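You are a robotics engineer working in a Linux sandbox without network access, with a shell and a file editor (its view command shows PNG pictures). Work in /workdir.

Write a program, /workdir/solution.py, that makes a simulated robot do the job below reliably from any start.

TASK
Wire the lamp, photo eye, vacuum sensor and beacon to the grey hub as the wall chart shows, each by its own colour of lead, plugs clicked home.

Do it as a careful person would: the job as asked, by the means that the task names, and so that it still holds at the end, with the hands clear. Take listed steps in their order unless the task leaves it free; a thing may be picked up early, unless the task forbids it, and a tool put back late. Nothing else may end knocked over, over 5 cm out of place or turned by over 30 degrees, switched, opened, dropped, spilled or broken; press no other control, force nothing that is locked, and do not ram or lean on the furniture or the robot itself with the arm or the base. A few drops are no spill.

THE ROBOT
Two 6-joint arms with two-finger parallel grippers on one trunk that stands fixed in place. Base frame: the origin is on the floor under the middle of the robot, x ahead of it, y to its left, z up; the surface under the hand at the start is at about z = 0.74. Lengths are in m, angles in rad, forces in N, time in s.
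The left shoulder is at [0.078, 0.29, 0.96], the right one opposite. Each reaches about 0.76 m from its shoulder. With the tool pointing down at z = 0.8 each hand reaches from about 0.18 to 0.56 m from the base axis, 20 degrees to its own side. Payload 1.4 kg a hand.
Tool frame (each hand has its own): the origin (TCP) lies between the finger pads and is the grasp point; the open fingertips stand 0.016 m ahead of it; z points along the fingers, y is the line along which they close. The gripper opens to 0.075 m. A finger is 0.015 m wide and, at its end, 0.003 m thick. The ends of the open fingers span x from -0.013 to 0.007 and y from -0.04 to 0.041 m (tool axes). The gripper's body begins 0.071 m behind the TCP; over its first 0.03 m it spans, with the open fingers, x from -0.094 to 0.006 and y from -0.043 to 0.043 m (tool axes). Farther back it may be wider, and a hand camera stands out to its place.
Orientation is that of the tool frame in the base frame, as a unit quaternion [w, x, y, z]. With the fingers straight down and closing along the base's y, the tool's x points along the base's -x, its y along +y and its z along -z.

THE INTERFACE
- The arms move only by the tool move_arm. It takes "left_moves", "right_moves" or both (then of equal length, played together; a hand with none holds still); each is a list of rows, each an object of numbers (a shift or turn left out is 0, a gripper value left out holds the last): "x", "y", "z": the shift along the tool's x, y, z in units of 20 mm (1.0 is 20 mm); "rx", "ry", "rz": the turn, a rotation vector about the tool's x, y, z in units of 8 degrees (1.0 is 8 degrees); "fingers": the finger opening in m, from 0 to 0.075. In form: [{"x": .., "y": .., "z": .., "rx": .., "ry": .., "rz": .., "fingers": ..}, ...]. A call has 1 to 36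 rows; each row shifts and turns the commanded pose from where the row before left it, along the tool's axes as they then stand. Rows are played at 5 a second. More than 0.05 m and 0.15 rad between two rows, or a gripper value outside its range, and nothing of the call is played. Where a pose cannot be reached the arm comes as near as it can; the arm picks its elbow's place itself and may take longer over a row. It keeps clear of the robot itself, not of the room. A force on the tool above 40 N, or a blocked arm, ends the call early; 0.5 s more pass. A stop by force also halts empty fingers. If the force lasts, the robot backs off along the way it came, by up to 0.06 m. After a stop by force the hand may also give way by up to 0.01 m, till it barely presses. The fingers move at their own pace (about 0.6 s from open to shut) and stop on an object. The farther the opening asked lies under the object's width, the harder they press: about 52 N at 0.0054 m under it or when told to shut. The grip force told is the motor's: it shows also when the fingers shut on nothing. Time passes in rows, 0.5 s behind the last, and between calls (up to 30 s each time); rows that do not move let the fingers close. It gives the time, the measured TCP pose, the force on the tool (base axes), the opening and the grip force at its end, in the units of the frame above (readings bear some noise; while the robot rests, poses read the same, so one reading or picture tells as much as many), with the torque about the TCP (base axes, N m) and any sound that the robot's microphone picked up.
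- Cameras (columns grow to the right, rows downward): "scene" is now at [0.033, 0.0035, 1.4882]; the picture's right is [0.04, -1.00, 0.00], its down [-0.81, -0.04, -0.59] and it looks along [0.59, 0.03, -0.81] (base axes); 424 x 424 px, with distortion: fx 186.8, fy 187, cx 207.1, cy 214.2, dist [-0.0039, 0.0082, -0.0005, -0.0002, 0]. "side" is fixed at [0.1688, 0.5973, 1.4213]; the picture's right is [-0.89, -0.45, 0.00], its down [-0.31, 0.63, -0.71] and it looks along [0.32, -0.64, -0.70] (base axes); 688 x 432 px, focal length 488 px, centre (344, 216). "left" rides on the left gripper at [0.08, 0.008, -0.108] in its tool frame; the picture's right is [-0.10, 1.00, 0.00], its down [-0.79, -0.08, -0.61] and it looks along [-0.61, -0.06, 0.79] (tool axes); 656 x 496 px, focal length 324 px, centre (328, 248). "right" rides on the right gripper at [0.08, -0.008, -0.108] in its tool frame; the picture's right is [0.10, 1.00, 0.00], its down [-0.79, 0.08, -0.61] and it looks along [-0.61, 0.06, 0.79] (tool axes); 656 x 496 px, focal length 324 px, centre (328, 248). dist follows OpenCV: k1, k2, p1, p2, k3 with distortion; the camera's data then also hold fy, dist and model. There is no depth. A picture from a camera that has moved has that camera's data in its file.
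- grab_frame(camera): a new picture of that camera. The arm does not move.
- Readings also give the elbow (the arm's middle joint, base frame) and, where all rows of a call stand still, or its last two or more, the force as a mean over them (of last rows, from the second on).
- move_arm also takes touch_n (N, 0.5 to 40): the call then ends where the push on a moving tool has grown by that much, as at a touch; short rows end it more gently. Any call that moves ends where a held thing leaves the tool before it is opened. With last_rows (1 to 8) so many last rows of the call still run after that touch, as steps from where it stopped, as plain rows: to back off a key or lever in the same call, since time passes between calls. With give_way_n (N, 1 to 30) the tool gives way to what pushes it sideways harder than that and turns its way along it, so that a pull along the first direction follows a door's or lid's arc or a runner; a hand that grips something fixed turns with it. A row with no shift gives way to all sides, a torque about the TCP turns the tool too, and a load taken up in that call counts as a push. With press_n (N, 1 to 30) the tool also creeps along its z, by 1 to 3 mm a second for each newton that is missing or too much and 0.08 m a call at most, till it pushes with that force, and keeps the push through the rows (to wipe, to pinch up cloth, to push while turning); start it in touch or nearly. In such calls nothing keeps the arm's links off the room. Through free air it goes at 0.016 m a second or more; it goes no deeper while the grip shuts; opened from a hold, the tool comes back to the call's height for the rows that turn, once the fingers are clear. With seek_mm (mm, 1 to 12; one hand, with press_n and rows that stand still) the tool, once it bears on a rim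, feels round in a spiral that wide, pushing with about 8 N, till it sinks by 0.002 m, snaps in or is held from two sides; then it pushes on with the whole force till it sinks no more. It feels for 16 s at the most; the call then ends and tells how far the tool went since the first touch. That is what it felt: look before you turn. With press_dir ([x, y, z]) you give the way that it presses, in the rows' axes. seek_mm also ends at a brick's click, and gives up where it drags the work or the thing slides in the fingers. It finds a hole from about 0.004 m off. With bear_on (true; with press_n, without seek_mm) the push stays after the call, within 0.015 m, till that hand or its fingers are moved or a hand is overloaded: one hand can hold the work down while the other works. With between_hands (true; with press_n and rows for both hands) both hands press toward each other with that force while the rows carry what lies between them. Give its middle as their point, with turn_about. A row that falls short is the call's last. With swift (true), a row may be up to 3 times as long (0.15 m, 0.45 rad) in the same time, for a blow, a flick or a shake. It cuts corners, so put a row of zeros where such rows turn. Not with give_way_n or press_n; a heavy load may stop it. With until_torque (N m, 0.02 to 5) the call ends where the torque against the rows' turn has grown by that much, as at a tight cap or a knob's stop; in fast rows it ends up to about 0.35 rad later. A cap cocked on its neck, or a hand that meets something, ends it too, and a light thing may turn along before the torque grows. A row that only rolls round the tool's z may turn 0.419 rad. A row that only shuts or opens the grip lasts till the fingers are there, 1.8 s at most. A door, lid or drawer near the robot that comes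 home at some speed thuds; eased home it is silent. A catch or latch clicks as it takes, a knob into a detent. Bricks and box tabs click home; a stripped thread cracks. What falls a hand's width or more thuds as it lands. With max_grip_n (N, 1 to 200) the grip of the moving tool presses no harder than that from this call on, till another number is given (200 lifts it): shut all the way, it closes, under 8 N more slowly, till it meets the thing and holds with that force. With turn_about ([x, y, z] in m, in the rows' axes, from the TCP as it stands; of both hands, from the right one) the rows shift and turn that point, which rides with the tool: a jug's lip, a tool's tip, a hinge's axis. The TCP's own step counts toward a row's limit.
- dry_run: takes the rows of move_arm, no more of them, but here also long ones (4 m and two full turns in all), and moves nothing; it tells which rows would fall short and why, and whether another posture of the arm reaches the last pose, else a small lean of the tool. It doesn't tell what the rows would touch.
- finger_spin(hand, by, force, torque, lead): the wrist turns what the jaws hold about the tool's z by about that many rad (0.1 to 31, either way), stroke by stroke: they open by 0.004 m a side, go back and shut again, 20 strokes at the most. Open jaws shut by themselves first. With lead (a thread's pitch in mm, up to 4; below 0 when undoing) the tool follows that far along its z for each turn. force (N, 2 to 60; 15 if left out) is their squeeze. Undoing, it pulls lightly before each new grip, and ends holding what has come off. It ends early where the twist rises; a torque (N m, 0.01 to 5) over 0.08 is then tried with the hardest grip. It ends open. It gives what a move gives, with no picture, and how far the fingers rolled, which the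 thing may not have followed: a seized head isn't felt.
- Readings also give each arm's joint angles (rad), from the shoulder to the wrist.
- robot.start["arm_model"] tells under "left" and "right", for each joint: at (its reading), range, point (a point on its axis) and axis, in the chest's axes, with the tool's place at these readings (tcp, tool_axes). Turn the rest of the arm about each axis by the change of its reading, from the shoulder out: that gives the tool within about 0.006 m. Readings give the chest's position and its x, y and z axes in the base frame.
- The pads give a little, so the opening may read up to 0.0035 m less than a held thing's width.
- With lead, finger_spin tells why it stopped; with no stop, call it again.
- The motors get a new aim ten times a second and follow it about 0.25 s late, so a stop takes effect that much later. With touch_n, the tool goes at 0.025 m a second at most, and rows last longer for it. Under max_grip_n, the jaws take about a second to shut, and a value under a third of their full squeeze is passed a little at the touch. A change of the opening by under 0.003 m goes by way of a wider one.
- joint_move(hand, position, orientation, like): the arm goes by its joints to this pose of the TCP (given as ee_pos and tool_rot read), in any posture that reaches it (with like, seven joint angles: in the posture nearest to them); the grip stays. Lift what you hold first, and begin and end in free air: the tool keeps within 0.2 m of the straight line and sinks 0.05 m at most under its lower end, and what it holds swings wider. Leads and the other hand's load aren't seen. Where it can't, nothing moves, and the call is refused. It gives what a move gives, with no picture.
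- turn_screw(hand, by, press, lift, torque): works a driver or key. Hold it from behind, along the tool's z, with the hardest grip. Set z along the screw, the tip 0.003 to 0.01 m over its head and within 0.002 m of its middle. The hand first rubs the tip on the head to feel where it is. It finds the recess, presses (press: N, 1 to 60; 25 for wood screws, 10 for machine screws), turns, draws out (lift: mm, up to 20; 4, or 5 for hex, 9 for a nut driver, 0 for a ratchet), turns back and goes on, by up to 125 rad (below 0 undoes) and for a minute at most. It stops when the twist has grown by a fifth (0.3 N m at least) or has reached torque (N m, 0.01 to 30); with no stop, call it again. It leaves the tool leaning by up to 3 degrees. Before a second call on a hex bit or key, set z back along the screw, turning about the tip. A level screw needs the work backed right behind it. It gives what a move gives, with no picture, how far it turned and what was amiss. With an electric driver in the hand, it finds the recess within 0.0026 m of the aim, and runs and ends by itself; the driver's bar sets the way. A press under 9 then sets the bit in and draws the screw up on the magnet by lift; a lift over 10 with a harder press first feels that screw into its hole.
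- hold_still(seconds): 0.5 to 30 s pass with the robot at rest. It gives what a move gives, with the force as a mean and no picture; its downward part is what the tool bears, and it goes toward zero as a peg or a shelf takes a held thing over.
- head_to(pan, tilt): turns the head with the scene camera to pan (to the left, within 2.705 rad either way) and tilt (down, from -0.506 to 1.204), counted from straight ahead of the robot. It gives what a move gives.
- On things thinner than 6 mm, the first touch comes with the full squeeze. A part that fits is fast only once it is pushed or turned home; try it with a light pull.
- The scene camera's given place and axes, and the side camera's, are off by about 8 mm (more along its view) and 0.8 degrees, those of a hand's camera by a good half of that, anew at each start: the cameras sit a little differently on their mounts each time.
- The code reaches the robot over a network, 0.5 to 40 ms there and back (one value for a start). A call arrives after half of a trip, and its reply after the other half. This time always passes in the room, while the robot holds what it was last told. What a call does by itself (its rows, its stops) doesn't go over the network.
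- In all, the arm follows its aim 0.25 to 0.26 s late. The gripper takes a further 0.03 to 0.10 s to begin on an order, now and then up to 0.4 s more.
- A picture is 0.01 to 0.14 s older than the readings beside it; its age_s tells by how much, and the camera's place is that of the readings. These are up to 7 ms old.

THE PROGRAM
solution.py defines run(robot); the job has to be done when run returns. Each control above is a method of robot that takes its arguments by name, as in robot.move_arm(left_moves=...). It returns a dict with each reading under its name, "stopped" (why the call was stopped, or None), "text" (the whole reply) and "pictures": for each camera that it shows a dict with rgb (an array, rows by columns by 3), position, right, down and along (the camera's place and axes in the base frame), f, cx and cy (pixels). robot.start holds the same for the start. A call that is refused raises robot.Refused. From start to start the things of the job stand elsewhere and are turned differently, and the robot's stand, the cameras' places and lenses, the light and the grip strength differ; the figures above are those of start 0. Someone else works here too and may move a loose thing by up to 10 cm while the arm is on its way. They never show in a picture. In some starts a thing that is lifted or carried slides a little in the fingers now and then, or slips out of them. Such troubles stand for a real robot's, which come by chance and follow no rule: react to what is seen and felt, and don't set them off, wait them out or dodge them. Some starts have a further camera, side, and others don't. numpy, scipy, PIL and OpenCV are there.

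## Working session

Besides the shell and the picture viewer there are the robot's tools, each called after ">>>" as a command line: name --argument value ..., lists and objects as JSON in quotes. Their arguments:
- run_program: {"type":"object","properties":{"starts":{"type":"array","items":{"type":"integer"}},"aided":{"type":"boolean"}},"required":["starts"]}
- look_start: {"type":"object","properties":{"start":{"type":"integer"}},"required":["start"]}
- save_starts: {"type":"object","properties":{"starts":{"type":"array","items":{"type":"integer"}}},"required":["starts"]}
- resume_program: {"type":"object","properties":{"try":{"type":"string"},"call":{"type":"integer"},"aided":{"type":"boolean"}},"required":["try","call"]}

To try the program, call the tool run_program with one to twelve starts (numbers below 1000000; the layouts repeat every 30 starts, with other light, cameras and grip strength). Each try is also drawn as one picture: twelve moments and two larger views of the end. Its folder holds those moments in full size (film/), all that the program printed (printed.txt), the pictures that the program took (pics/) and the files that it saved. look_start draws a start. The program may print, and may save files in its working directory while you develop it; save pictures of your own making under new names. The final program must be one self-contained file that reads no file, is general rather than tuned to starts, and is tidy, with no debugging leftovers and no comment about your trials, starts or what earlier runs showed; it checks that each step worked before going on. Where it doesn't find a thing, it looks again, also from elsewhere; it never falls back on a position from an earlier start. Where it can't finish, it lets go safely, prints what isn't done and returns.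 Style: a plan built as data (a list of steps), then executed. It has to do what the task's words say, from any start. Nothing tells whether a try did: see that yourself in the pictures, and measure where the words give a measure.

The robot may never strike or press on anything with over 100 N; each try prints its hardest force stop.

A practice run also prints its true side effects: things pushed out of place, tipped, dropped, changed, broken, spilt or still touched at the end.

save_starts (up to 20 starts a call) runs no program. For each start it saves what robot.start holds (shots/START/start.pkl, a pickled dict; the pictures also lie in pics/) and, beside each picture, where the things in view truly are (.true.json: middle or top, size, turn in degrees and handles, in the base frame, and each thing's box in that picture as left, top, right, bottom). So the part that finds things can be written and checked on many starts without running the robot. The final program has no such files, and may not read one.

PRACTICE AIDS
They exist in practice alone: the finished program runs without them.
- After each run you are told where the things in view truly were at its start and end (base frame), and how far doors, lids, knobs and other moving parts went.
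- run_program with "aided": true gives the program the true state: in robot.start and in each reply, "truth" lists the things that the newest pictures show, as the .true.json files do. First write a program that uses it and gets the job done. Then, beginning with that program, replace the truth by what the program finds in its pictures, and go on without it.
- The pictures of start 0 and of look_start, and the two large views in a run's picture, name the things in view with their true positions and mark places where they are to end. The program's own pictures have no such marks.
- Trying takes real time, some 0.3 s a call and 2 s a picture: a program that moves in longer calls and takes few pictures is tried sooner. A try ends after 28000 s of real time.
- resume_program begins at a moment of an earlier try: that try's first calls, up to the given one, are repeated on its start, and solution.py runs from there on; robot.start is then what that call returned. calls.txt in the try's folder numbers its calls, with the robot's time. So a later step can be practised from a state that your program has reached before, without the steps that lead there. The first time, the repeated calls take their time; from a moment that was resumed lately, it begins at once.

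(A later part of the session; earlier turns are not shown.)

```bash
cd /workdir && cat src/c_world.py src/d_arm.py
```

```text
# ---------------------------------------------------------------- the bench

# The bolted row, from the hub's middle: each socket's offset along y and its height over the table.
ROW = {"lamp": (0.3, 0.04), "eye": (0.185, 0.04), "X1": (0.075, 0.0325), "X2": (0.025, 0.0325),
       "X3": (-0.025, 0.0325), "X4": (-0.075, 0.0325), "vacuum": (-0.19, 0.0365), "beacon": (-0.307, 0.0305)}
# How far the housing under a socket reaches to the right and to the left.
HOUSINGS = {"lamp": (0.04, 0.04), "eye": (0.023, 0.023), "X2": (0.126, 0.076), "vacuum": (0.034, 0.034),
            "beacon": (0.086, 0.036)}
TOWER = np.array([-0.012, -0.055, 0.0])
WALL_BEHIND, EDGE_BEFORE = 0.305, 0.07
PLATFORM = ([-0.3, -0.41, 0.845], [0.172, 0.41, 0.895])
HEAD_POLE = ([-0.1, -0.07, 0.8], [0.08, 0.07, 1.7])
TRAVEL_FLOOR, OVER_LEADS = 0.8, 0.87
LEAD_REACH, LOOP_LENGTH = 0.29, 0.37


class Calibration:
    """Estimates the sockets' places together with each arm's errors from sightings of the rings.

    An arm has six joint offsets, six sags under load, a shift of its tool and a turn of its camera.
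    """

    ARM_MEAN = np.r_[[0] * 9, [0.01] * 3, [0] * 6]
    ARM_SPREAD = np.r_[[0.035] * 6, 1e-5, 0.002, 0.003, 0.01, 0.015, 0.03, [0.0015] * 3, [0.003] * 3]
    JOINT_PLAY, PIXEL_NOISE = 0.0025, 0.4
    PART = {"left": slice(0, 18), "right": slice(18, 36)}

    def __init__(self):
        row = np.array([[0.33, 0.04 + y, TABLE + z] for y, z in ROW.values()])
        swing = np.cross(UP, row - row.mean(0)).ravel()
        self.spread = np.diag(np.r_[self.ARM_SPREAD, self.ARM_SPREAD, [0.002, 0.002, 0.0015] * len(ROW)] ** 2)
        self.spread[36:, 36:] += np.tile(np.diag([0.12, 0.1, 0.001]) ** 2, (len(ROW), len(ROW)))
        self.spread[36:, 36:] += 0.02 ** 2 * np.outer(swing, swing)
        self.prior = np.r_[self.ARM_MEAN, self.ARM_MEAN, row.ravel()]
        self.prior_weight = np.linalg.inv(self.spread)
        self.state = self.prior.copy()
        self.mounts = {hand: nominal_mount(hand) for hand in SIDE}
        self.sightings = []

    @property
    def sockets(self):
        return dict(zip(ROW, self.state[36:].reshape(-1, 3)))

    def joint_error(self, hand, q):
        errors = self.state[self.PART[hand]]
        return errors[:6] + errors[6:12] * gravity_torque(hand, q)

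    def tool_shift(self, hand):
        return self.state[self.PART[hand]][12:15]

    def poses(self, hand, q, state):
        """The true poses of the tool and its camera at these joint readings."""
        errors = state[..., self.PART[hand]]
        p, R = forward(hand, q + errors[..., :6] + errors[..., 6:12] * gravity_torque(hand, q))
        p, carrier = p + apply(R, errors[..., 12:15]), R @ turn(errors[..., 15:])
        return (p, R), (p + carrier @ self.mounts[hand][0], carrier @ self.mounts[hand][1])

    def predict(self, hand, q, focal):
        """Where the rings show from the picture's middle, how that varies with the state, and its noise."""
        states = self.state + 1e-6 * np.eye(len(self.state) + 1, len(self.state), -1)
        place, axes = self.poses(hand, q, states)[1]
        local = (states[:, 36:].reshape(len(states), -1, 3) - place[:, None]) @ axes
        pixels = (focal * local[..., :2] / np.maximum(local[..., 2:], 0.02)).reshape(len(states), -1)
        J = (pixels[1:] - pixels[0]).T / 1e-6
        play = self.JOINT_PLAY * J[:, self.PART[hand]][:, :6]
        return pixels[0], J, play @ play.T + self.PIXEL_NOISE ** 2 * np.eye(len(J))

    def match(self, hand, q, view):
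        """Tell which ring in the picture is which socket; empty unless one reading is clearly the best."""
        spots = ring_spots(view) - view.middle
        expected, J, noise = self.predict(hand, q, view.focal)
        spread = J @ self.spread @ J.T + noise
        spread += np.diag(2 + 5e-4 * np.diag(spread))

        def surprise(pairs):
            rows = pixel_rows(pairs)
            miss = spots[list(pairs.values())].ravel() - expected[rows]
            return miss @ np.linalg.solve(spread[np.ix_(rows, rows)], miss)

        near = np.flatnonzero(norm(expected.reshape(-1, 2)) < 2 * view.focal)
        options = [pair for pair in itertools.product(near, range(len(spots))) if surprise(dict([pair])) < 16]
        readings = []
        for seed in options:
            pairs = dict([seed])
            while more := [{**pairs, k: j} for k, j in options if k not in pairs and j not in pairs.values()]:
                grown = min(more, key=surprise)
                if surprise(grown) > surprise(pairs) + 14:
                    break
                pairs = grown
            readings.append((12 * len(pairs) - surprise(pairs), pairs))
        merit, best = max(readings, key=lambda reading: reading[0], default=(0, {}))
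        rival = max((other for other, pairs in readings if not pairs.items() & best.items()), default=0)
        return {k: spots[j] for k, j in best.items()} if len(best) >= 3 and merit > rival + 7 else {}

    def add(self, hand, q, focal, rings):
        self.sightings.append((hand, q, focal, pixel_rows(rings), np.ravel(list(rings.values()))))
        for _ in range(4 if len(self.sightings) < 25 else 1):
            weight, pull = self.prior_weight.copy(), self.prior_weight @ (self.prior - self.state)
            for *shot, rows, seen in self.sightings:
                expected, J, noise = self.predict(*shot)
                miss, trust = seen - expected[rows], np.linalg.inv(noise[np.ix_(rows, rows)])
                trust /= np.sqrt(1 + miss @ trust @ miss / (3 * len(rows)))
                weight += J[rows].T @ trust @ J[rows]
                pull += J[rows].T @ trust @ miss
            self.spread = np.linalg.inv(weight)
            self.state = self.state + self.spread @ pull


def pixel_rows(rings):
    return [2 * ring + k for ring in rings for k in (0, 1)]


@dataclass
class Bench:
    """What is known of the bench: the row, the plugs that stand in it, and what was last seen and heard."""
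    calibration: Calibration = field(default_factory=Calibration)
    plugged: dict = field(default_factory=dict)
    lying: list = field(default_factory=list)
    views: list = field(default_factory=list)
    heard: set = field(default_factory=set)

    @property
    def sockets(self):
        return self.calibration.sockets

    @property
    def hub(self):
        return (self.sockets["X2"] + self.sockets["X3"]) / 2

    def housing_distance(self, points, names=HOUSINGS):
        return np.minimum.reduce([box_distance(points - self.sockets[name], [-0.047, -HOUSINGS[name][0], -0.1],
                                               [0.023, HOUSINGS[name][1], 0]) for name in names])

    def tower_distance(self, points):
        foot = self.sockets["beacon"] + TOWER
        return segment_distance(points, foot, foot + 0.065 * UP) - 0.018

    def plugged_distance(self, points, height=0.04):
        gaps = [segment_distance(points, self.sockets[name], self.sockets[name] + height * UP) for name in self.plugged]
        return np.minimum.reduce(gaps + [np.ones(points.shape[:-1])]) - BODY_RADIUS

    def distance(self, points, travelling=False):
        """How far points are from all that is fixed, the table aside. Travel also keeps over the leads."""
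        gaps = [box_distance(points, *PLATFORM), box_distance(points, *HEAD_POLE)]
        if not self.calibration.sightings:
            return np.minimum.reduce(gaps + [points[..., 2] - 0.85, 0.51 - points[..., 0], 0.46 - points[..., 1]])
        gaps += [self.hub[0] + WALL_BEHIND - points[..., 0], self.hub[1] + 0.52 - points[..., 1],
                 self.tower_distance(points)]
        if travelling:
            return np.minimum.reduce(gaps + [points[..., 2] - TRAVEL_FLOOR, self.plugged_distance(points, 0.05) - 0.023])
        return np.minimum.reduce(gaps + [self.housing_distance(points), self.plugged_distance(points)])

    def in_the_open(self, view, places):
        """Whether places are on the table, with nothing coloured that is fixed between them and the camera."""
        sight = places[:, None] + unit(view.place - places)[:, None] * np.arange(-0.01, 0.2, 0.005)[:, None]
        gaps = [self.housing_distance(sight, ("lamp", "eye", "vacuum")) + 0.003,
                self.tower_distance(sight), self.plugged_distance(sight) - 0.003]
        on_table = box_distance((places - self.hub)[:, :2], [-EDGE_BEFORE, -0.58], [WALL_BEHIND + 0.01, 0.47]) < 0
        return on_table & (np.minimum.reduce(gaps).min(1) > 0)

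    def plug_places(self, view, colour):
        places = thick_places(view, colour)
        return places[self.in_the_open(view, places)]

    def note(self, view):
        """Bring what is known of the loose plugs up to date, and give those that this view shows."""
        self.views = self.views[-11:] + [view]
        seen = [plug for colour in COLOURS for plug in find_lying(view, colour, self.plug_places(view, colour))]
        kept = [old for old in self.lying if all(norm(old.centre - new.centre) > 0.012 for new in seen)
                and self.covered(old.centre + 0.004 * CIRCLE, [old.colour]).any()]
        self.lying = []
        for colour in COLOURS:
            loose = 2 - list(self.plugged.values()).count(colour)
            self.lying += [plug for plug in seen + kept if plug.colour == colour][:loose]
        return seen

    def covered(self, points, colours=COLOURS):
        """Whether a lead lay at each of these points when it was last in sight."""
        answer = np.zeros(points.shape[:-1], bool)
        for view in self.views:
            pixels = view.project(points)
            shown = (sample(view.free, pixels, 0) > 0) & (unit(view.place - points)[..., 2] > 0.5)
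            answer = np.where(shown, sum(sample(view.mask[colour], pixels, 0) for colour in colours) > 0, answer)
        return answer

    def lying_distance(self, points, apart_from):
        """How far points are from the loose plugs, save the one at the given place."""
        gaps = [segment_distance(points, plug.centre - 0.009 * plug.axis, plug.centre + 0.02 * plug.axis)
                for plug in self.lying if norm(plug.centre - apart_from) > 0.006]
        return np.minimum.reduce(gaps + [np.ones(points.shape[:-1])]) - BODY_RADIUS

    def within_reach(self, colour, centres, axes):
        """Whether the lead is long enough for its loose plug to be at these poses."""
        fixed = [self.sockets[name] + 0.08 * UP for name, lead in self.plugged.items() if lead == colour]
        return norm(centres - 0.06 * axes - fixed[0]) < LEAD_REACH if fixed else np.ones(centres.shape[:-1], bool)


# ---------------------------------------------------------------- the arms

STIFFNESS = np.array([75.0, 75.0, 75.0, 20.0, 20.0, 8.0])
FRICTION = np.array([0.002, 0.008, 0.004, 0.002, 0.002, 0.003])
ROW_SHIFT, ROW_TURN, MOST_ROWS = 0.02, np.radians(8), 36
GRIP_RANGE = (0.0105, 0.015)
CLEAR_SIGHT = unit(np.array([-0.33, 0.0, 0.944]))


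class Arm:
    """One arm. Poses and joint angles are true ones unless they are called readings or aims."""

    def __init__(self, robot, hand, bench):
        self.robot, self.hand, self.bench = robot, hand, bench
        self.calibration = bench.calibration
        self.reply = robot.start
        self.aim = self.reading()
        self.wound = np.zeros(6)
        self.other = None
        self.held = self.gripped = None
        self.setbacks, self.dice = 0, np.random.default_rng(0)

    def reading(self):
        w, x, y, z = self.reply[f"{self.hand}_tool_rot"]
        return np.array(self.reply[f"{self.hand}_ee_pos"]), Rotation.from_quat([x, y, z, w]).as_matrix()

    @property
    def width(self):
        return self.reply[f"{self.hand}_width"]

    @property
    def force(self):
        return np.array(self.reply.get(f"{self.hand}_mean force", self.reply[f"{self.hand}_force"]))

    @property
    def lag(self):
        return norm(self.aim[0] - self.reading()[0])

    @property
    def pose(self):
        return self.calibration.poses(self.hand, inverse(self.hand, *self.reading()), self.calibration.state)[0]

    @property
    def joints(self):
        return self.joints_for(*self.pose)

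    def joints_for(self, p, R):
        return inverse(self.hand, p - R @ self.calibration.tool_shift(self.hand), R)

    def aim_for(self, q):
        return forward(self.hand, q - self.calibration.joint_error(self.hand, q))

    def margin(self, q):
        offsets = self.calibration.state[Calibration.PART[self.hand]][:6]
        return np.minimum(joint_margin(q), joint_margin(q - offsets))

    def effort(self, q):
        """A cost for going to postures: the way there, nearness to the joints' limits, and variety after setbacks."""
        margin = self.margin(q)
        cost = 0.15 * norm(q - self.joints) + 3 * np.maximum(0.25 - margin, 0)
        return np.where(margin > 0.07, cost + 0.3 * min(self.setbacks, 4) * self.dice.random(cost.shape), np.inf)

    def room(self, q, width, travelling=False):
        """The gap between each ball of the arm and what stands round it."""
        return self.bench.distance(arm_balls(self.hand, q, width), travelling) - BALL_RADII

    def travel_gap(self, q, width):
        mine, theirs = arm_balls(self.hand, q, width), arm_balls(self.other.hand, self.other.joints, self.other.width)
        return np.minimum(self.bench.distance(mine, True) - BALL_RADII, gaps_between(mine, theirs)).min(-1)

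    def listen(self, reply):
        for line in reply["text"].splitlines():
            self.bench.heard |= {sound for sound in ("snap", "pop") if line.startswith("heard") and sound in line}
        return reply

    def play(self, aims, width=None, rest=0):
        """Send the tool through these aims, one to a row."""
        aims = [self.aim, *aims]
        aims += aims[-1:] * rest
        for first in range(0, len(aims) - 1, MOST_ROWS):
            p, R = map(np.array, zip(*aims[first:first + MOST_ROWS + 1]))
            back = np.swapaxes(R[:-1], 1, 2)
            steps = np.c_[apply(back, np.diff(p, axis=0)) / ROW_SHIFT, rotvec(back @ R[1:]) / ROW_TURN].round(9)
            rows = [dict(zip(("x", "y", "z", "rx", "ry", "rz"), step)) for step in steps.tolist()]
            if width is not None:
                rows[0]["fingers"] = float(width)
            try:
                self.reply = self.other.reply = self.listen(self.robot.move_arm(**{f"{self.hand}_moves": rows}))
            except self.robot.Refused as refusal:
                raise Setback(str(refusal)) from refusal
            if self.reply["stopped"]:
                self.aim = self.reading()
                raise Setback(self.reply["stopped"])
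            if short := re.search(r"row (\d+):.*?short by ([\d.]+) m", self.reply["text"]):
                row = int(short[1])
                self.aim = p[row] - float(short[2]) * unit(p[row] - p[row - 1]), R[row]
                raise OutOfReach(f"the {self.hand} arm cannot go on")
            self.aim = p[-1], R[-1]
            for step in np.diff(inverse(self.hand, p, R), axis=0):
                self.wound = np.clip(self.wound + step, -FRICTION, FRICTION)

    def follow(self, path, step, width=None, rest=0):
        """Play a dense path of aims in rows no longer than `step`."""
        p, R = path
        turns = norm(rotvec(np.swapaxes(R[:-1], 1, 2) @ R[1:]))
        length = np.cumsum(np.maximum(norm(np.diff(p, axis=0)) / step, turns / 0.12))
        marks = np.linspace(0, length[-1], int(length[-1]) + 2)[1:-1]
        self.play([(p[i], R[i]) for i in [*np.searchsorted(length, marks) + 1, -1]], width, rest)

    def aim_at(self, p, R, step=0.012, width=None, rest=0):
        share = np.linspace(0, 1, 300)[:, None]
        before, axes = self.aim
        self.follow((before + share * (p - before), axes @ turn(share * rotvec(axes.T @ R))), step, width, rest)

    def slide(self, p, R, step=0.012, width=None, rest=0):
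        """Move the tool in a straight line."""
        self.aim_at(*self.aim_for(self.joints_for(p, R)), step, width, rest)

    def shift(self, offset, step=0.012, rest=0):
        self.aim_at(self.aim[0] + offset, self.aim[1], step, rest=rest)

    def settle(self, p, R, tolerance, way, slack, steps=6):
        """Lead the aim on until the soft joints have brought the tool to this pose, within `slack` along the way."""
        wanted, axes = self.aim_for(self.joints_for(p, R))
        force = self.force
        for _ in range(steps):
            at, turned = self.reading()
            miss, twist = wanted - at, rotvec(axes @ turned.T)
            miss -= way * (miss @ way if abs(miss @ way) < slack else np.copysign(slack / 2, miss @ way))
            if norm(miss) < tolerance and norm(twist) < 0.025:
                return
            step = inverse(self.hand, at + miss, turn(0.8 * twist) @ turned) - inverse(self.hand, at, turned)
            unwinding = np.where(abs(step) > 0.002, np.copysign(FRICTION, step) - self.wound, 0)
            gain = 1.0 if norm(miss) > 0.006 else 0.85
            self.aim_at(*forward(self.hand, inverse(self.hand, *self.aim) + gain * step + unwinding), 0.008)
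            if self.lag > 0.025 or norm(self.force - force) > 18:
                self.aim_at(*self.reading())
                raise Setback(f"the {self.hand} hand is held back")

    def route(self, goal, width):
        """A path of joint angles that keeps clear: straight for the tool or the joints, bent aside if need be."""
        start = self.joints
        need = min(0.02, self.travel_gap(np.array([start, goal]), width).min() - 0.003)

        def path(straight, bend, count):
            share = np.linspace(0, 1, count)[:, None]
            p, R = forward(self.hand, start + share * (goal - start))
            p = p + straight * (p[0] + share * (p[-1] - p[0]) - p)
            return inverse(self.hand, p + np.minimum(1, 2 * np.sin(np.pi * share)) * bend, R)

        lowest = (arm_balls(self.hand, path(1, 0, 6)[1:-1], width)[..., 2] - BALL_RADII).min()
        lift = np.clip(OVER_LEADS - lowest, 0, min(0.06, 0.15 * norm(goal - start)))
        bends = np.transpose(grid([0, 0.05, -0.05, 0.11], [0, 0.08, -0.08], sorted({0, lift, 0.03, 0.07, 0.13})))
        least_margin = min(0.05, self.margin(np.array([start, goal])).min() - 0.01)
        for bend, straight in itertools.product(bends[np.argsort(norm(bends - lift * UP))], (1, 0.5, 0)):
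            q = path(straight, bend, 40)
            if self.margin(q).min() > least_margin and self.travel_gap(q, width).min() > need:
                return path(straight, bend, 900)
        raise Setback(f"no clear way for the {self.hand} arm")

    def travel(self, goal, width=None, rest=1):
        p, R = self.aim_for(self.route(goal, max(self.width, width or 0)))
        fade = np.linspace(1, 0, len(p))[:, None]
        path = p + fade * (self.aim[0] - p[0]), turn(fade * rotvec(self.aim[1] @ R[0].T)) @ R
        self.follow(path, 0.025 if self.held else 0.038, width, rest)
        if self.lag > 0.025:
            self.follow((path[0][::-1], path[1][::-1]), 0.025, rest=2)
            if self.lag > 0.02 and norm(self.force) < 6:
                self.aim = self.reading()
            raise Setback(f"the {self.hand} hand is held back")

    def grip(self, width):
        self.play([], width, rest=3)

    def take(self, plug):
        """Close on a plug that is at this pose, and tell whether the fingers hold just that."""
        local = plug.seen_from(*self.pose)
        self.grip(0)
        if GRIP_RANGE[0] < self.width < GRIP_RANGE[1]:
            self.held = self.gripped = Plug(plug.colour, local.centre * [1, 0, 1], unit(local.axis * [1, 0, 1]))
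        return self.held is not None

    def check_held(self, view):
        """Measure how the plug sits between the fingers: about as it was gripped, unless it has clearly slid."""
        if self.width < GRIP_RANGE[0]:
            raise Setback("the plug has left the fingers")
        p, R = view.tool
        slide, sink, tip = grid(np.arange(-9, 10) * 0.0015, np.arange(-4, 5) * 0.0015, np.arange(-8, 9) * 0.08)
        tipped = turn(np.outer(tip, [0, 1, 0]))
        axes = tipped @ self.gripped.axis
        centres = PAD + tipped @ (self.gripped.centre - PAD) + slide[:, None] * axes + sink[:, None] * np.cross(axes, [0, 1, 0])
        scores = plug_scores(view, self.held.colour, p + centres @ R.T, axes @ R.T, 0.0011)
        scores -= 5 * abs(slide) + 15 * abs(sink) + 0.3 * abs(tip)
        near, far = (Plug(self.held.colour, centres[k], axes[k]).moved(p, R)
                     for k in (np.argmax(scores - (tip != 0) - (abs(slide) > 0.005)), scores.argmax()))
        plug, share = fit_plug(view, near, self.gripped.moved(p, R), R, [0.0015, 0.0003, 0.0015], [0.02, 0.006, 0.02])
        if share < 0.85:
            slid, better = fit_plug(view, far, far, R, [0.0015, 0.0003, 0.0015], [0.08, 0.006, 0.08])
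            if better > max(share + 0.15, 0.7):
                plug, share, self.gripped = slid, better, slid.seen_from(p, R)
        if share > 0.5:
            self.held = plug.seen_from(p, R)

    def park(self):
        goal = inverse(self.hand, np.array([0.28, -0.35 * SIDE[self.hand], 0.98]), FINGERS_DOWN)
        if norm(goal - self.joints) > 0.2:
            self.travel(goal, rest=0)

    def exert(self, force, point):
        """Aim so that the joints' springs push with this force at a point of the held plug."""
        q = inverse(self.hand, *self.reading())
        p, R, points, axes = chain(self.hand, q)
        torque = np.cross(axes, p + R @ point - points) @ force
        with suppress(OutOfReach):
            self.aim_at(*forward(self.hand, np.clip(q + torque / STIFFNESS, JOINT_LOW, JOINT_HIGH)), 0.007, rest=2)

    def picture(self):
        return self.listen(self.robot.grab_frame(camera=self.hand))["pictures"][self.hand]

    def look(self, learn=False):
        """Take a picture; with `learn`, the rings in it first improve the calibration."""
        picture, calibration = self.picture(), self.calibration
        place, axes = nominal_mount(self.hand)
        R = picture_axes(picture) @ axes.T
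        q = inverse(self.hand, picture["position"] - R @ place, R)
        tool, camera = calibration.poses(self.hand, q, calibration.state)
        view = View(picture, *camera)
        view.hide_hand(*tool, self.width)

        def add(rings):
            calibration.add(self.hand, q, view.focal, rings)
            view.tool, (view.place, view.axes) = calibration.poses(self.hand, q, calibration.state)

        if learn and self.sighting_count() < 5:
            if not (rings := calibration.match(self.hand, q, view)):
                return view
            add(rings)
            calibration.sightings.pop()
        if learn:
            found = [find_ring(view, socket, 0.008) for socket in calibration.sockets.values()]
            if rings := {k: view.project(ring) - view.middle for k, ring in enumerate(found) if ring is not None}:
                add(rings)
        return view

    def sighting_count(self):
        return sum(sighting[0] == self.hand for sighting in self.calibration.sightings)

    def viewpoints(self, target, distances, leans):
        """Postures in the clear from which the camera sees the target, and how far each leans."""
        distance, lean, toward, roll = grid(distances, leans, np.arange(8) * np.pi / 4, np.arange(12) * np.pi / 6)
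        level = turn([0, np.arcsin(-CLEAR_SIGHT[0]), 0]) @ FINGERS_DOWN
        R = turn(heading(toward) * lean[:, None]) @ turn(roll[:, None] * UP) @ level
        p = target - distance[:, None] * (R @ CLEAR_SIGHT) - R @ nominal_mount(self.hand)[0]
        q = self.joints_for(p, R)
        good = np.flatnonzero((self.margin(q) > 0.12) & ((lean > 0) | (toward == 0)))
        good = good[self.travel_gap(q[good], OPEN) > (0.025 if self.sighting_count() > 3 else 0.045)]
        if not len(good):
            raise Setback(f"the {self.hand} camera cannot get a view")
        return q[good], lean[good]

    def look_at(self, target, distance, like=None):
        """Look down on a place, if wanted from a posture like the given one."""
        self.other.park()
        q, lean = self.viewpoints(target, [distance, distance + 0.04], [0, 0.2, 0.4, 0.65])
        self.travel(q[np.argmin(self.effort(q) + 2 * lean + (0 if like is None else 0.6 * norm(q - like)))], OPEN)
        return self.look(learn=True)
```

```bash
cd /workdir && cat src/e_job.py
```

```text
# ---------------------------------------------------------------- choosing poses

FRONT_GRIP, REAR_GRIP, GRIP_SPACING = 0.0175, -0.002, 0.0195
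PICK_OPENING, TAKE_OPENING, RELEASE_OPENING = 0.027, 0.04, 0.03
# Angles in degrees from the fingers' direction to the plug's, toward the camera, and what each costs.
PASSING_ANGLES = {-105: 0, -90: 0.1, -120: 0.25, 98: 0.3, 111: 0.45, 125: 1.3}
SHIFTING_ANGLES = {-55: 0.4, -70: 0.1, -90: 0, -120: 0.2, 60: 0.4, 90: 0.1, 115: 0.5}
SEATING_ANGLES = {0: 0, -8: 0.2, 15: 0.3, -15: 0.45, 30: 1.2, -28: 1.3, -40: 1.8}


@dataclass
class TableGrasp:
    """A way to have the fingers round a lying plug."""
    cost: float
    arm: Arm
    plug: Plug
    along: float
    opening: float
    angle: float
    roll: float

    def pose(self):
        yaw = np.arctan2(self.plug.axis[1], self.plug.axis[0])
        R = grasp_axes(heading(yaw), closing_line(yaw, heading(yaw), self.roll + np.pi * (self.angle > 0)), self.angle)
        return self.plug.centre + self.along * heading(yaw) - R @ PAD, R


def spare_room(gaps, balls, centre, growth):
    """The least gap, after an allowance that grows with the distance from the work."""
    return (gaps - growth * np.clip(norm(balls - centre) - 0.02, 0, 0.2)).min(-1)


def closing_line(yaw, axis, roll):
    level = np.cross(UP, heading(yaw))
    return level * np.cos(roll)[..., None] + np.cross(axis, level) * np.sin(roll)[..., None]


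def held_angle(plug):
    return np.arctan2(plug.axis[0], plug.axis[2])


def held_along(plug):
    return (PAD - plug.centre) @ plug.axis


def plug_in_hand(colour, angle, along):
    axis = np.array([np.sin(angle), 0, np.cos(angle)])
    return Plug(colour, PAD - along * axis, axis)


def lifted(p, R):
    back = p - 0.025 * R[..., 2]
    return back + UP * np.maximum(TRAVEL_FLOOR + 0.035 - back[..., 2:], 0.02)


def table_grasp(arm, plug, along, angles, opening=PICK_OPENING):
    """The cheapest grasp at one place along a lying plug."""
    angle, roll = np.radians(grid(list(angles), [0, 8, -8, 16, -16, 24, -24, 32, -32]))
    p, R = TableGrasp(0, arm, plug, along, opening, angle, roll).pose()
    q = arm.joints_for(p, R)
    cost = np.maximum(arm.effort(q), arm.effort(arm.joints_for(lifted(p, R), R))) + 8 * roll ** 2
    cost += np.repeat(list(angles.values()), len(angle) // len(angles))
    balls = arm_balls(arm.hand, q, opening)
    over_table = np.where(BALL_RADII > 0.006, balls[..., 2] - TABLE, 1)
    gaps = [arm.bench.distance(balls) - 0.002, arm.bench.lying_distance(balls, plug.centre), over_table]
    spare = spare_room(np.minimum.reduce(gaps) - BALL_RADII, balls, plug.centre + along * plug.axis, 0.06)
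    cost += np.where(spare > -0.0035, 300 * np.maximum(0.003 - spare, 0), np.inf)
    best = cost.argmin()
    return TableGrasp(cost[best], arm, plug, along, opening, angle[best], roll[best])


def clutter(bench, plug, along, opening=PICK_OPENING):
    """The share of the ground between a plug and the outsides of the open fingers that leads cover."""
    out = np.arange(0.008, opening / 2 + 0.005, 0.001)
    s, across = grid(np.linspace(-0.007, 0.007, 8), np.r_[-out, out])
    points = plug.centre + np.outer(along + s, plug.axis) + np.outer(across, np.cross(UP, plug.axis))
    others = bench.covered(points, [colour for colour in COLOURS if colour != plug.colour])
    return np.mean(others | bench.covered(points, [plug.colour]) & (abs(across) > 0.011))


def seating_pose(arm, held, name):
    """The cheapest turn of the hand about the plug in this socket: cost and tool axes."""
    socket = arm.bench.sockets[name]
    upright = Rotation.align_vectors([-UP], [held.axis])[0].as_matrix()
    R = turn(np.outer(np.arange(72) * np.pi / 36, UP)) @ upright
    p = socket + SEATED * UP - R @ held.centre
    q, above = arm.joints_for(p, R), arm.joints_for(p + 0.06 * UP, R)
    cost = np.maximum(arm.effort(q), arm.effort(above)) - 0.1 * norm(q - arm.joints) + 0.1 * R[:, 0, 0]
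    spare = np.minimum.reduce([spare_room(arm.room(at, RELEASE_OPENING), arm_balls(arm.hand, at, RELEASE_OPENING), socket, 0.06)
                               for at in (q, above)])
    cost += np.where(spare > 0.002, 100 * np.maximum(0.01 - spare, 0), np.inf)
    # A push is an aim far below the hand, and the robot takes no aim that lies in its own body.
    pushing = arm_balls(arm.hand, q, 0.013) - 0.055 * UP
    cost += np.clip(100 * (BALL_RADII - box_distance(pushing, *PLATFORM)).max(-1), 0, 1.5)
    return cost.min(), R[cost.argmin()]


def seating_costs(arm, sockets):
    """For each angle at which the arm could hold a plug to seat it in one of the sockets, the cost."""
    costs = {angle: cost + min(seating_pose(arm, plug_in_hand(None, np.radians(angle), REAR_GRIP), name)[0] + extra
                               for name, extra in sockets.items()) for angle, cost in SEATING_ANGLES.items()}
    return {angle: cost for angle, cost in costs.items() if np.isfinite(cost)}


def passing_costs(giver, sockets):
    """For each angle at which the giver could hold a plug, the cost of getting it seated by the other hand."""
    def misfit(angle, spread):
        return np.inf if angle > 0 and spread < 110 else 0.025 * abs(spread - 108)

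    seating = seating_costs(giver.other, sockets)
    return {angle: cost + min((onward + misfit(angle, abs(angle) + other) for other, onward in seating.items()), default=np.inf)
            for angle, cost in PASSING_ANGLES.items()}


def turning_cost(giver, plug):
    """Plugs are passed on pointing to the giver's side; turning one that way drags its lead about."""
    return 0.4 * np.arccos(np.clip(plug.axis @ heading(np.radians(-70 * SIDE[giver.hand])), -1, 1))


def taking_way(p, R):
    """The taker comes down on the lead from above, then forward along it."""
    return [p - 0.05 * R[..., 2] + 0.05 * UP, p - 0.04 * R[..., 2] + 0.006 * UP, p - 0.022 * R[..., 2], p]


def plan_passing(giver, sockets):
    """The giver's posture, and the taker's place along the plug, angle and line of closing; None if there is no way.

    The giver stays steep, so that the lead cannot come to lie on it.
    """
    bench, taker, held = giver.bench, giver.other, giver.held
    now, angles = held.moved(*giver.pose), seating_costs(taker, sockets)
    along = min(REAR_GRIP, held_along(held) - GRIP_SPACING)
    if not angles or along < -0.009:
        return None
    behind, y, z, yaw, dip = grid([0.02, 0.07, 0.12, 0.17], np.linspace(-0.16, 0.16, 5), [0.89, 0.92, 0.95],
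                                  np.radians(np.arange(0, 360, 15)), np.radians([0, 10, 20, 30, 40]))
    place, axis = np.c_[bench.hub[0] + behind, y, z], heading(yaw) * np.cos(dip)[:, None] - np.outer(np.sin(dip), UP)
    rolls = np.radians(np.arange(-45, 46, 15)) + np.pi * (held_angle(held) > 0)
    R = grasp_axes(axis[:, None], closing_line(yaw[:, None], axis[:, None], rolls), held_angle(held))
    giving = giver.joints_for(place[:, None] - R @ held.centre, R)
    giving_cost = giver.effort(giving) + np.where(R[..., 2, 2] < -0.62, 1.5 * R[..., 2, 2], np.inf)
    giving_cost += (3 * norm((place - now.centre)[:, :2]) + 5 * abs(z - 0.925) + 6 * np.maximum(0.11 - behind, 0)
                    + 0.3 * np.arccos(np.clip(heading(yaw) @ now.axis, -1, 1)))[:, None]
    good = np.isfinite(giving_cost).any(1) & bench.within_reach(held.colour, place, axis)
    place, axis, yaw, giving, giving_cost = (values[good] for values in (place, axis, yaw, giving, giving_cost))
    tilt, angle = np.radians(grid([0, 15, -15, 30, -30, 180, 165, 195, 150, 210], list(angles)))
    R = grasp_axes(axis[:, None], closing_line(yaw[:, None], axis[:, None], tilt), angle)
    way = [taker.joints_for(p, R) for p in taking_way((place + along * axis)[:, None] - R @ PAD, R)]
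    taking_cost = np.maximum(taker.effort(way[0]), taker.effort(way[-1])) + 1.5 * R[..., 2, 2] + 1.5 * np.sin(tilt) ** 2
    taking_cost += np.tile(list(angles.values()), len(tilt) // len(angles)) - 0.25 * R[..., 2, 0]
    cost = giving_cost[:, :, None] + taking_cost[:, None]
    choices = np.argwhere(np.isfinite(cost))
    choices = choices[np.argsort(cost[tuple(choices.T)])]
    stages = [(0.013, way[-1], TAKE_OPENING), (0.013, way[-1], 0.013), (RELEASE_OPENING, way[-1], 0.013)]
    for batch in np.array_split(choices[:40000], 100):
        for giver_width, taking, taker_width in stages + [(0.013, q, TAKE_OPENING) for q in way[:-1]]:
            k, g, t = batch.T
            mine, theirs = arm_balls(giver.hand, giving[k, g], giver_width), arm_balls(taker.hand, taking[k, t], taker_width)
            room = np.minimum(bench.distance(mine, True), bench.distance(theirs, True)) - BALL_RADII
            batch = batch[(spare_room(gaps_between(mine, theirs), mine, place[k, None], 0.12) > 0.0025) & (room.min(-1) > 0.012)]
        for k, g, t in batch:
            return giving[k, g], along, angle[t], R[k, t, :, 1]
    return None


def plan_laying(arm, sockets):
    """Where to lay the held plug so that it is easy to pick up for passing on."""
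    bench, now = arm.bench, arm.held.moved(*arm.pose)
    givers = {giver: passing_costs(giver, sockets) for giver in (arm, arm.other)}
    angle = np.degrees(held_angle(arm.held))
    angles = {np.copysign(np.clip(abs(angle), 58, 125), angle): 0}
    options = []
    for x, y, yaw in zip(*grid([0.08, 0.12, 0.16], np.linspace(-0.2, 0.2, 9), np.arange(12) * np.pi / 6)):
        plug = Plug(now.colour, np.array([bench.hub[0] + x, y, TABLE + BODY_RADIUS]), heading(yaw))
        grasp = table_grasp(arm, plug, held_along(arm.held), angles)
        if np.isfinite(grasp.cost) and bench.within_reach(plug.colour, plug.centre, plug.axis):
            grasp.cost += 3 * norm(plug.centre - now.centre) + 0.5 * np.arccos(np.clip(plug.axis @ now.axis, -1, 1))
            grasp.cost += crowding(bench, plug.centre + 0.01 * plug.axis, plug.colour)
            grasp.cost += min(8, *(table_grasp(giver, plug, FRONT_GRIP, costs).cost + turning_cost(giver, plug)
                                   for giver, costs in givers.items()))
            options.append(grasp)
    return min(options, key=lambda grasp: grasp.cost, default=None)


def crowding(bench, place, colour):
    """A cost for the other leads round a place on the table."""
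    around = place + np.arange(0.004, 0.04, 0.004)[:, None, None] * CIRCLE
    return 15 * bench.covered(around, [other for other in COLOURS if other != colour]).mean()
```

```bash
cd /workdir && sed -n 1,400p src/f_job.py
```

```text
# ---------------------------------------------------------------- the job

PORTS, DEVICES = ("X1", "X2", "X3", "X4"), ("lamp", "eye", "vacuum", "beacon")
SURVEY_VIEWS, MOST_STEPS, MOST_SETBACKS, MOST_SECONDS = 10, 36, 8, 4000
PUSHES = (11, 20, 27)
SHIFTING_COST, DRAGGING_COST = 4.5, 9


class Wiring:
    def __init__(self, robot):
        self.bench = Bench()
        self.arms = [Arm(robot, hand, self.bench) for hand in SIDE]
        self.arms[0].other, self.arms[1].other = self.arms[::-1]
        self.chart = {}
        self.last_known = {}
        self.tried = []
        self.doubted = []

    @property
    def holder(self):
        return next((arm for arm in self.arms if arm.held), None)

    def missing(self):
        return [(colour, name) for colour, ends in self.chart.items() for name in ends if name not in self.bench.plugged]

    # ---- getting to know the bench

    def find_row(self):
        for x, arm in itertools.product((0.33, 0.26, 0.4, 0.3, 0.36), self.arms):
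            if arm.sighting_count() == 0:
                known = bool(self.bench.calibration.sightings)
                with suppress(Setback):
                    arm.look_at(self.bench.hub * [known, 1, 1] + [x - 0.33 * known, -0.07 * SIDE[arm.hand], 0], 0.29)
        if not all(arm.sighting_count() for arm in self.arms):
            raise Setback("the row of sockets is not found")

    def calibrate(self, hand):
        """Find the camera's mount over the bare table, then the arm's errors from unlike views of the row."""
        arm = self.arms[list(SIDE).index(hand)]
        arm.other.park()
        best = 0
        for across in (0.22, 0.1, 0.3):
            above = np.array([min(self.bench.hub[0] + 0.1, 0.47), self.bench.hub[1] - across * SIDE[hand], 0.88])
            with suppress(Setback):
                arm.travel(arm.joints_for(above, FINGERS_DOWN))
            shots = []
            for width in (0.012, 0.04, OPEN):
                arm.grip(width)
                shots.append((arm.picture(), arm.width))
            mount, share = fit_mount(hand, shots)
            if share > best:
                best, self.bench.calibration.mounts[hand] = share, mount
            if best > 0.6:
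                break
        target = self.bench.hub + [0.02, -0.04 * SIDE[hand], 0]
        visited = [arm.joints]
        while arm.sighting_count() < SURVEY_VIEWS:
            if len(visited) > 3 * SURVEY_VIEWS:
                raise Setback(f"the {hand} camera does not make out the sockets")
            q, _ = arm.viewpoints(target, [0.22, 0.29], [0.15, 0.45, 0.8])
            novelty = norm(q[:, None] - np.array(visited)).min(1)
            visited.append(q[np.argmax(novelty - 0.45 * norm(q - arm.joints))])
            with suppress(Setback):
                arm.travel(visited[-1])
                self.bench.note(arm.look(learn=True))

    def read_chart(self):
        middle = np.array([self.bench.hub[0] + WALL_BEHIND, self.bench.hub[1], 0.93])
        labels = {colour: [] for colour in COLOURS}
        for rises, arm, k in itertools.product(((0.05, -0.07), (0, -0.11), (0.1, -0.04)), self.arms, (0, 1)):
            with suppress(Setback):
                arm.other.park()
                q, _ = arm.viewpoints(middle + rises[k] * UP, [0.32, 0.38], [0.9, 1.1, 1.3])
                R = forward(arm.hand, q)[1]
                arm.travel(q[np.argmin(arm.effort(q) - 2 * (R @ CLEAR_SIGHT)[:, 0] + 2 * abs(R[:, 2, 1]))], OPEN)
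                view = arm.look()
                for colour in COLOURS:
                    labels[colour] += chart_labels(view, middle, colour)
            if all(labels.values()):
                ports, devices = (read_words([[pair[end] for pair in pairs] for pairs in labels.values()], words)
                                  for end, words in enumerate((PORTS, DEVICES)))
                if ports and devices:
                    self.chart = dict(zip(COLOURS, zip(ports, devices)))
                    return
        raise Setback("the wall chart cannot be read")

    def look_down_on(self, place):
        """A view of a place by whichever hand can get one."""
        near, far = sorted(self.arms, key=lambda arm: norm(place - arm_base(arm.hand)) + 0.3 * norm(place - arm.pose[0]))
        try:
            return near.look_at(place, 0.26)
        except Setback:
            return far.look_at(place, 0.26)

    def inspect(self):
        """Look whether a socket that was filled shows its hole again, and deal with any plug that was heard to pop."""
        bench, popped = self.bench, "pop" in self.bench.heard
        bench.heard.discard("pop")
        unseen = [name for name in ROW if name in bench.plugged]
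        while unseen:
            view = self.look_down_on(bench.sockets[unseen.pop(0)] - [0, 0.06, 0])
            spots = ring_spots(view)
            for name, colour in list(bench.plugged.items()):
                socket = bench.sockets[name]
                if (norm(view.on_level(spots, socket[2]) - socket) < 0.008).any() and not stands_at(view, colour, socket):
                    del bench.plugged[name]
                    self.last_known[colour], popped = socket, False
                if name in unseen and (name not in bench.plugged or stands_at(view, colour, socket)):
                    unseen.remove(name)
        if popped:
            self.doubted = list(bench.plugged)

    # ---- picking a plug up

    def search(self, colour):
        """Look for loose plugs of a colour that lie flat: where they last were, then all over the table."""
        hub = self.bench.hub * [1, 1, 0] + TABLE * UP
        places = [self.last_known[colour] * [1, 1, 0] + TABLE * UP] if colour in self.last_known else []
        places += [plug.centre for plug in self.bench.lying if plug.colour == colour]
        scan = [hub + [x, y, 0] for x in (0.03, 0.2) for y in (0, 0.17, -0.17, 0.34, -0.34)]
        places += sorted(scan, key=lambda place: norm(place - (places or [hub])[0]))
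        suspects = 0
        while places and suspects < 3:
            with suppress(Setback):
                view = self.look_down_on(places.pop(0))
                if plugs := [plug for plug in self.bench.note(view) if plug.colour == colour]:
                    return plugs
                if len(thick := self.bench.plug_places(view, colour)) > 2:
                    self.last_known[colour] = thick[norm(thick - np.median(thick, 0)).argmin()]
                    places.insert(0, self.last_known[colour] + [0.05 * suspects, 0, 0])
                    suspects += 1
        return []

    def doubt(self, grasp):
        """A cost for grasps like those that were tried before."""
        return sum(1 + (old.arm is grasp.arm) + (old.along == grasp.along) for old in self.tried
                   if norm(old.plug.centre - grasp.plug.centre) < 0.012)

    def pick(self, colour, sockets):
        plugs, options = self.search(colour), []
        for arm in self.arms:
            passing = passing_costs(arm, sockets)
            for plug, (opening, tight) in itertools.product(plugs, ((PICK_OPENING, 0), (0.021, 0.5))):
                ways = [(along, passing, extra + turning_cost(arm, plug)) for along, extra in ((FRONT_GRIP, 0), (0.0145, 0.6))]
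                for along, angles, extra in ways + [(along, SHIFTING_ANGLES, SHIFTING_COST) for along in (0.003, -0.006)]:
                    grasp = table_grasp(arm, plug, along, angles, opening)
                    grasp.cost += extra + tight + 10 * clutter(self.bench, plug, along, opening) + self.doubt(grasp)
                    options.append(grasp)
        grasp = min(options, key=lambda option: option.cost, default=None)
        if grasp:
            self.last_known[colour] = grasp.plug.centre
        if not grasp or grasp.cost > DRAGGING_COST:
            return self.drag(colour)
        self.tried.append(grasp)
        arm, (p, R) = grasp.arm, grasp.pose()

        def look_again(view, place_spread):
            plug, share = track_plug(view, grasp.plug, 0.012, 0.2, place_spread, LYING_SPREADS[1])
            if share < 0.45:
                raise Setback(f"the {colour} plug is no longer where it was")
            grasp.plug = plug
            return grasp.pose()

        spread = LYING_SPREADS[0]
        if grasp.angle > 0 or abs(grasp.roll) > 0.2:
            p, R = look_again(arm.look_at(grasp.plug.centre, 0.22, arm.joints_for(p, R)), spread)
            spread = [0.001, 0.001, 0.004]
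        self.hover(grasp)
        p, R = look_again(arm.look(), spread)
        self.descend(grasp)
        if not arm.take(grasp.plug):
            raise Setback(f"the fingers did not close on the {colour} plug alone")
        self.bench.lying = [plug for plug in self.bench.lying if norm(plug.centre - grasp.plug.centre) > 0.01]
        arm.slide(lifted(p, R), R, 0.015, rest=1)
        return arm.check_held(arm.look())

    @staticmethod
    def hover(grasp):
        arm, (p, R) = grasp.arm, grasp.pose()
        arm.other.park()
        arm.travel(arm.joints_for(lifted(p, R), R), grasp.opening, rest=0)
        arm.slide(p - 0.025 * R[:, 2], R, 0.02, rest=1)

    @staticmethod
    def descend(grasp):
        arm, (p, R) = grasp.arm, grasp.pose()
        arm.settle(p - 0.02 * R[:, 2], R, 0.002, R[:, 2], 0.007)
        arm.settle(p + 0.0055 * UP, R, 0.0013, UP, 0.002)
        arm.settle(p + 0.0005 * UP, R, 0.001, UP, 0.001, steps=1)
        if arm.pose[0][2] - p[2] > 0.003:
            arm.shift(-0.005 * UP)
        if norm(arm.pose[0] - p) > 0.006:
            raise Setback("the fingers have come down on something")

    def drag(self, colour):
        """Pinch the lead near a loose plug that cannot be picked up as it lies, and draw it into the open."""
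        bench = self.bench
        end = self.last_known.get(colour, bench.hub) * [1, 1, 0] + TABLE * UP
        view = self.look_down_on(np.array([np.clip(end[0], bench.hub[0] + 0.04, 0.58), end[1], TABLE]))
        bench.note(view)
        places, directions = find_cable(view, colour)
        options = []
        for k, arm in itertools.product(np.flatnonzero(bench.in_the_open(view, places)), self.arms):
            piece = Plug(colour, places[k], directions[k])
            grasp = table_grasp(arm, piece, 0, {-90: 0, 90: 0, -70: 0.5, 70: 0.5, -110: 0.5, 110: 0.5})
            grasp.cost += 20 * norm(piece.centre - end) + self.doubt(grasp)
            options.append(grasp)
        grasp = min(options, key=lambda option: option.cost, default=None)
        if not grasp or not np.isfinite(grasp.cost):
            self.tried.clear()
            raise Setback(f"the {colour} lead offers no hold")
        self.tried.append(grasp)
        arm, (p, R) = grasp.arm, grasp.pose()
        goals = np.transpose(grid(bench.hub[0] + np.arange(0.08, 0.2, 0.02), np.arange(-0.3, 0.31, 0.03), [TABLE]))
        costs = arm.effort(arm.joints_for(p + goals - end, R)) + 4 * abs(goals[:, 1]) + 10 * abs(norm(goals - end) - 0.08)
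        costs += 100 * np.maximum(0.01 - arm.room(arm.joints_for(p + goals - end, R), PICK_OPENING).min(-1), 0)
        costs += 6 * abs(goals[:, 0] - min(bench.hub[0] + 0.14, 0.5)) + [crowding(bench, goal, colour) for goal in goals]
        way = goals[costs.argmin()] - end
        self.hover(grasp)
        self.descend(grasp)
        arm.grip(0)
        for share in np.linspace(0, 1, 5):
            arm.slide(p + share * way + 0.06 * UP, R)
            if arm.lag > 0.016:
                break
        arm.slide(arm.pose[0] * [1, 1, 0] + (p[2] + 0.006) * UP, R)
        self.last_known[colour] = end + share * way
        self.let_go(arm)

    def put_down(self, arm, sockets):
        if grasp := plan_laying(arm, sockets):
            p, R = grasp.pose()
            arm.other.park()
            arm.travel(arm.joints_for(lifted(p, R), R), rest=0)
            ends = p + (arm.held.centre + np.outer([-0.02, PIN_END], arm.held.axis)) @ R.T
            arm.slide(p + max(TABLE + 0.003 - ends[:, 2].min(), 0) * UP, R, rest=1)
        self.let_go(arm)

    def let_go(self, arm):
        if arm.held:
            self.last_known[arm.held.colour] = arm.pose[0]
        arm.held = None
        if arm.width < RELEASE_OPENING - 0.004:
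            arm.grip(RELEASE_OPENING)
        p, R = arm.pose
        arm.slide(p - 0.025 * R[:, 2], R)
        arm.slide(lifted(p + 0.03 * UP, R), R, 0.02)

    # ---- passing it to the other hand

    def pass_over(self, giver, posture, along, angle, closing):
        taker, planned = giver.other, giver.held

        def taking_pose(plug):
            R = grasp_axes(plug.axis, unit(closing - plug.axis * (plug.axis @ closing)), angle)
            return plug.centre + along * plug.axis - R @ PAD, R

        taker.park()
        giver.travel(posture)
        giver.check_held(giver.look(learn=True))
        if norm(giver.held.centre - planned.centre) > 0.004 or giver.held.axis @ planned.axis < 0.985:
            raise Setback("the plug has slid in the fingers")
        p, R = taking_pose(giver.held.moved(*giver.pose))
        above, behind, close, _ = taking_way(p, R)
        taker.travel(taker.joints_for(above, R), TAKE_OPENING, rest=0)
        try:
            taker.slide(behind, R, 0.02)
            best, plug = 0, None
            for aside in (0, 1, -1):
                taker.slide(close + 0.009 * aside * R[:, 1], R @ turn([0.14 * aside, 0, 0]), rest=1)
                found, share = track_plug(taker.look(), giver.held.moved(*giver.pose), 0.014, 0, [0.002] * 3, [0.012] * 3)
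                if share > best:
                    best, plug = share, found
                if best > 0.78:
                    break
            if best < 0.45 or giver.width < GRIP_RANGE[0]:
                raise Setback(f"the {taker.hand} camera does not make out the offered plug")
            p, R = taking_pose(plug)
            taker.settle(p - 0.014 * R[:, 2], R, 0.003, R[:, 2], 0.006)
            taker.settle(p, R, 0.0011, R[:, 1], 0.001)
            if not taker.take(plug):
                raise Setback(f"the {taker.hand} fingers did not close on the plug alone")
        except Setback:
            taker.grip(TAKE_OPENING)
            taker.slide(behind, R)
            taker.slide(above, R, 0.02)
            raise
        giver.held = None
        giver.grip(RELEASE_OPENING)
        p, R = giver.pose
        giver.slide(p - 0.045 * R[:, 2], R, 0.015)
        giver.park()

    # ---- seating it

    def seat(self, arm, name, R):
        bench = self.bench

        def over(place, height):
            axes = Rotation.align_vectors([-UP], [R @ arm.held.axis])[0].as_matrix() @ R
            return place + (PIN_END + height) * UP - axes @ arm.held.centre, axes

        def look():
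            view = arm.look(learn=True)
            arm.check_held(view)
            if (R @ arm.held.axis)[2] > -0.98:
                raise Setback("the plug has turned in the fingers")
            return find_ring(view, bench.sockets[name], 0.008)

        arm.other.park()
        above = arm.joints_for(*over(bench.sockets[name], np.array([[0.1], [0.075], [0.05]])))
        arm.travel(next((q for q in above if arm.margin(q) > 0.07), above[-1]), rest=0)
        sight = unit(R @ (arm.held.centre - nominal_mount(arm.hand)[0]))
        aside = unit(R[:, 0] * [1, 1, 0]) * (-0.02 if sight[2] < -0.93 else 0)
        for offset in (aside, 0.018 * R[:, 1], -0.018 * R[:, 1]):
            arm.slide(*over(bench.sockets[name] + offset, 0.02), 0.016, rest=1)
            if (ring := look()) is not None:
                break
        else:
            ring = bench.sockets[name]
        for reach in (0.01, 0.013):
            arm.settle(*over(ring, 0.009), 0.002, UP, 0.004)
            if (closer := look()) is not None:
                ring = closer
            bench.heard.discard("snap")
            arm.settle(*over(ring, 0.004), 0.0007, UP, 0.002)
            arm.settle(*over(ring, -0.004), 0.001, UP, 0.002, steps=3)
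            p, axes = arm.aim
            if not self.push_home(arm, ring):
                spiral = [p + reach * share * heading(share * 9 * np.pi) for share in np.linspace(0.25, 1, 33)]
                arm.play([(place - 0.002 * UP, axes) for place in [p, *spiral, p]])
                self.push_home(arm, ring)
            if "snap" in bench.heard:
                bench.plugged[name] = colour = arm.held.colour
                self.tried.clear()
                arm.held = None
                self.last_known.pop(colour, None)
                return self.let_go(arm)
            arm.slide(*over(ring, 0.016))
        arm.setbacks += 2
        raise Setback(f"the plug does not click home in {name}")

    def push_home(self, arm, ring):
        """Push the plug in harder and harder, and tell whether it clicked."""
        collar = arm.held.centre + SEATED * arm.held.axis
        for push in PUSHES:
            arm.exert(-push * UP, collar)
            p, R = arm.pose
            if "snap" in self.bench.heard or (push > PUSHES[0] and (p + R @ collar - ring)[2] > 0.005):
                break
        arm.exert(0 * UP, collar)
        return "snap" in self.bench.heard

    def press_again(self, name):
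        """Take hold of a plug that may have come loose in its socket and push it home."""
        bench = self.bench
        colour, socket = bench.plugged.pop(name), bench.sockets[name]
        held = plug_in_hand(colour, 0, REAR_GRIP)
        (cost, R), arm = min(((seating_pose(arm, held, name), arm) for arm in self.arms), key=lambda option: option[0][0])
        bench.plugged[name] = colour
        if not np.isfinite(cost):
            raise Setback(f"the plug in {name} is out of reach")
        plug = Plug(colour, socket + (SEATED + 0.003) * UP, -UP)
        p = plug.centre - R @ held.centre
        arm.other.park()
        arm.travel(arm.joints_for(p + 0.09 * UP, R), TAKE_OPENING, rest=0)
        arm.slide(p + 0.035 * UP, R, rest=1)
        found, share = track_plug(arm.look(learn=True), plug, 0.008, 0, [0.0015, 0.0015, 0.003], [0.01] * 3)
        plug = found if share > 0.6 else plug
        p = plug.centre - R @ held.centre
        arm.settle(p + 0.025 * UP, R, 0.002, UP, 0.006)
        arm.settle(p, R, 0.0013, UP, 0.002)
        bench.heard.discard("snap")
        if arm.take(plug) and self.push_home(arm, socket):
            self.doubted.clear()
        arm.held = None
        self.let_go(arm)

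    # ---- one lead after the other

    def advance(self, colour, sockets):
        """Do the next thing that brings a plug of this colour nearer to one of the sockets."""
        arm = self.holder
        if arm is None:
            return self.pick(colour, sockets)
        if arm.width < 0.001:
            return self.let_go(arm)
        if arm.width > GRIP_RANGE[0] and arm.setbacks < 3:
            if held_along(arm.held) < 0.008 and arm.held.axis[2] > 0.5:
                options = {name: seating_pose(arm, arm.held, name) for name in sockets}
                name = min(options, key=lambda n: options[n][0] + sockets[n])
                if np.isfinite(options[name][0]):
                    return self.seat(arm, name, options[name][1])
            if passing := plan_passing(arm, sockets):
                return self.pass_over(arm, *passing)
        return self.put_down(arm, sockets) if arm.setbacks < 6 else self.let_go(arm)

    def recover(self):
```

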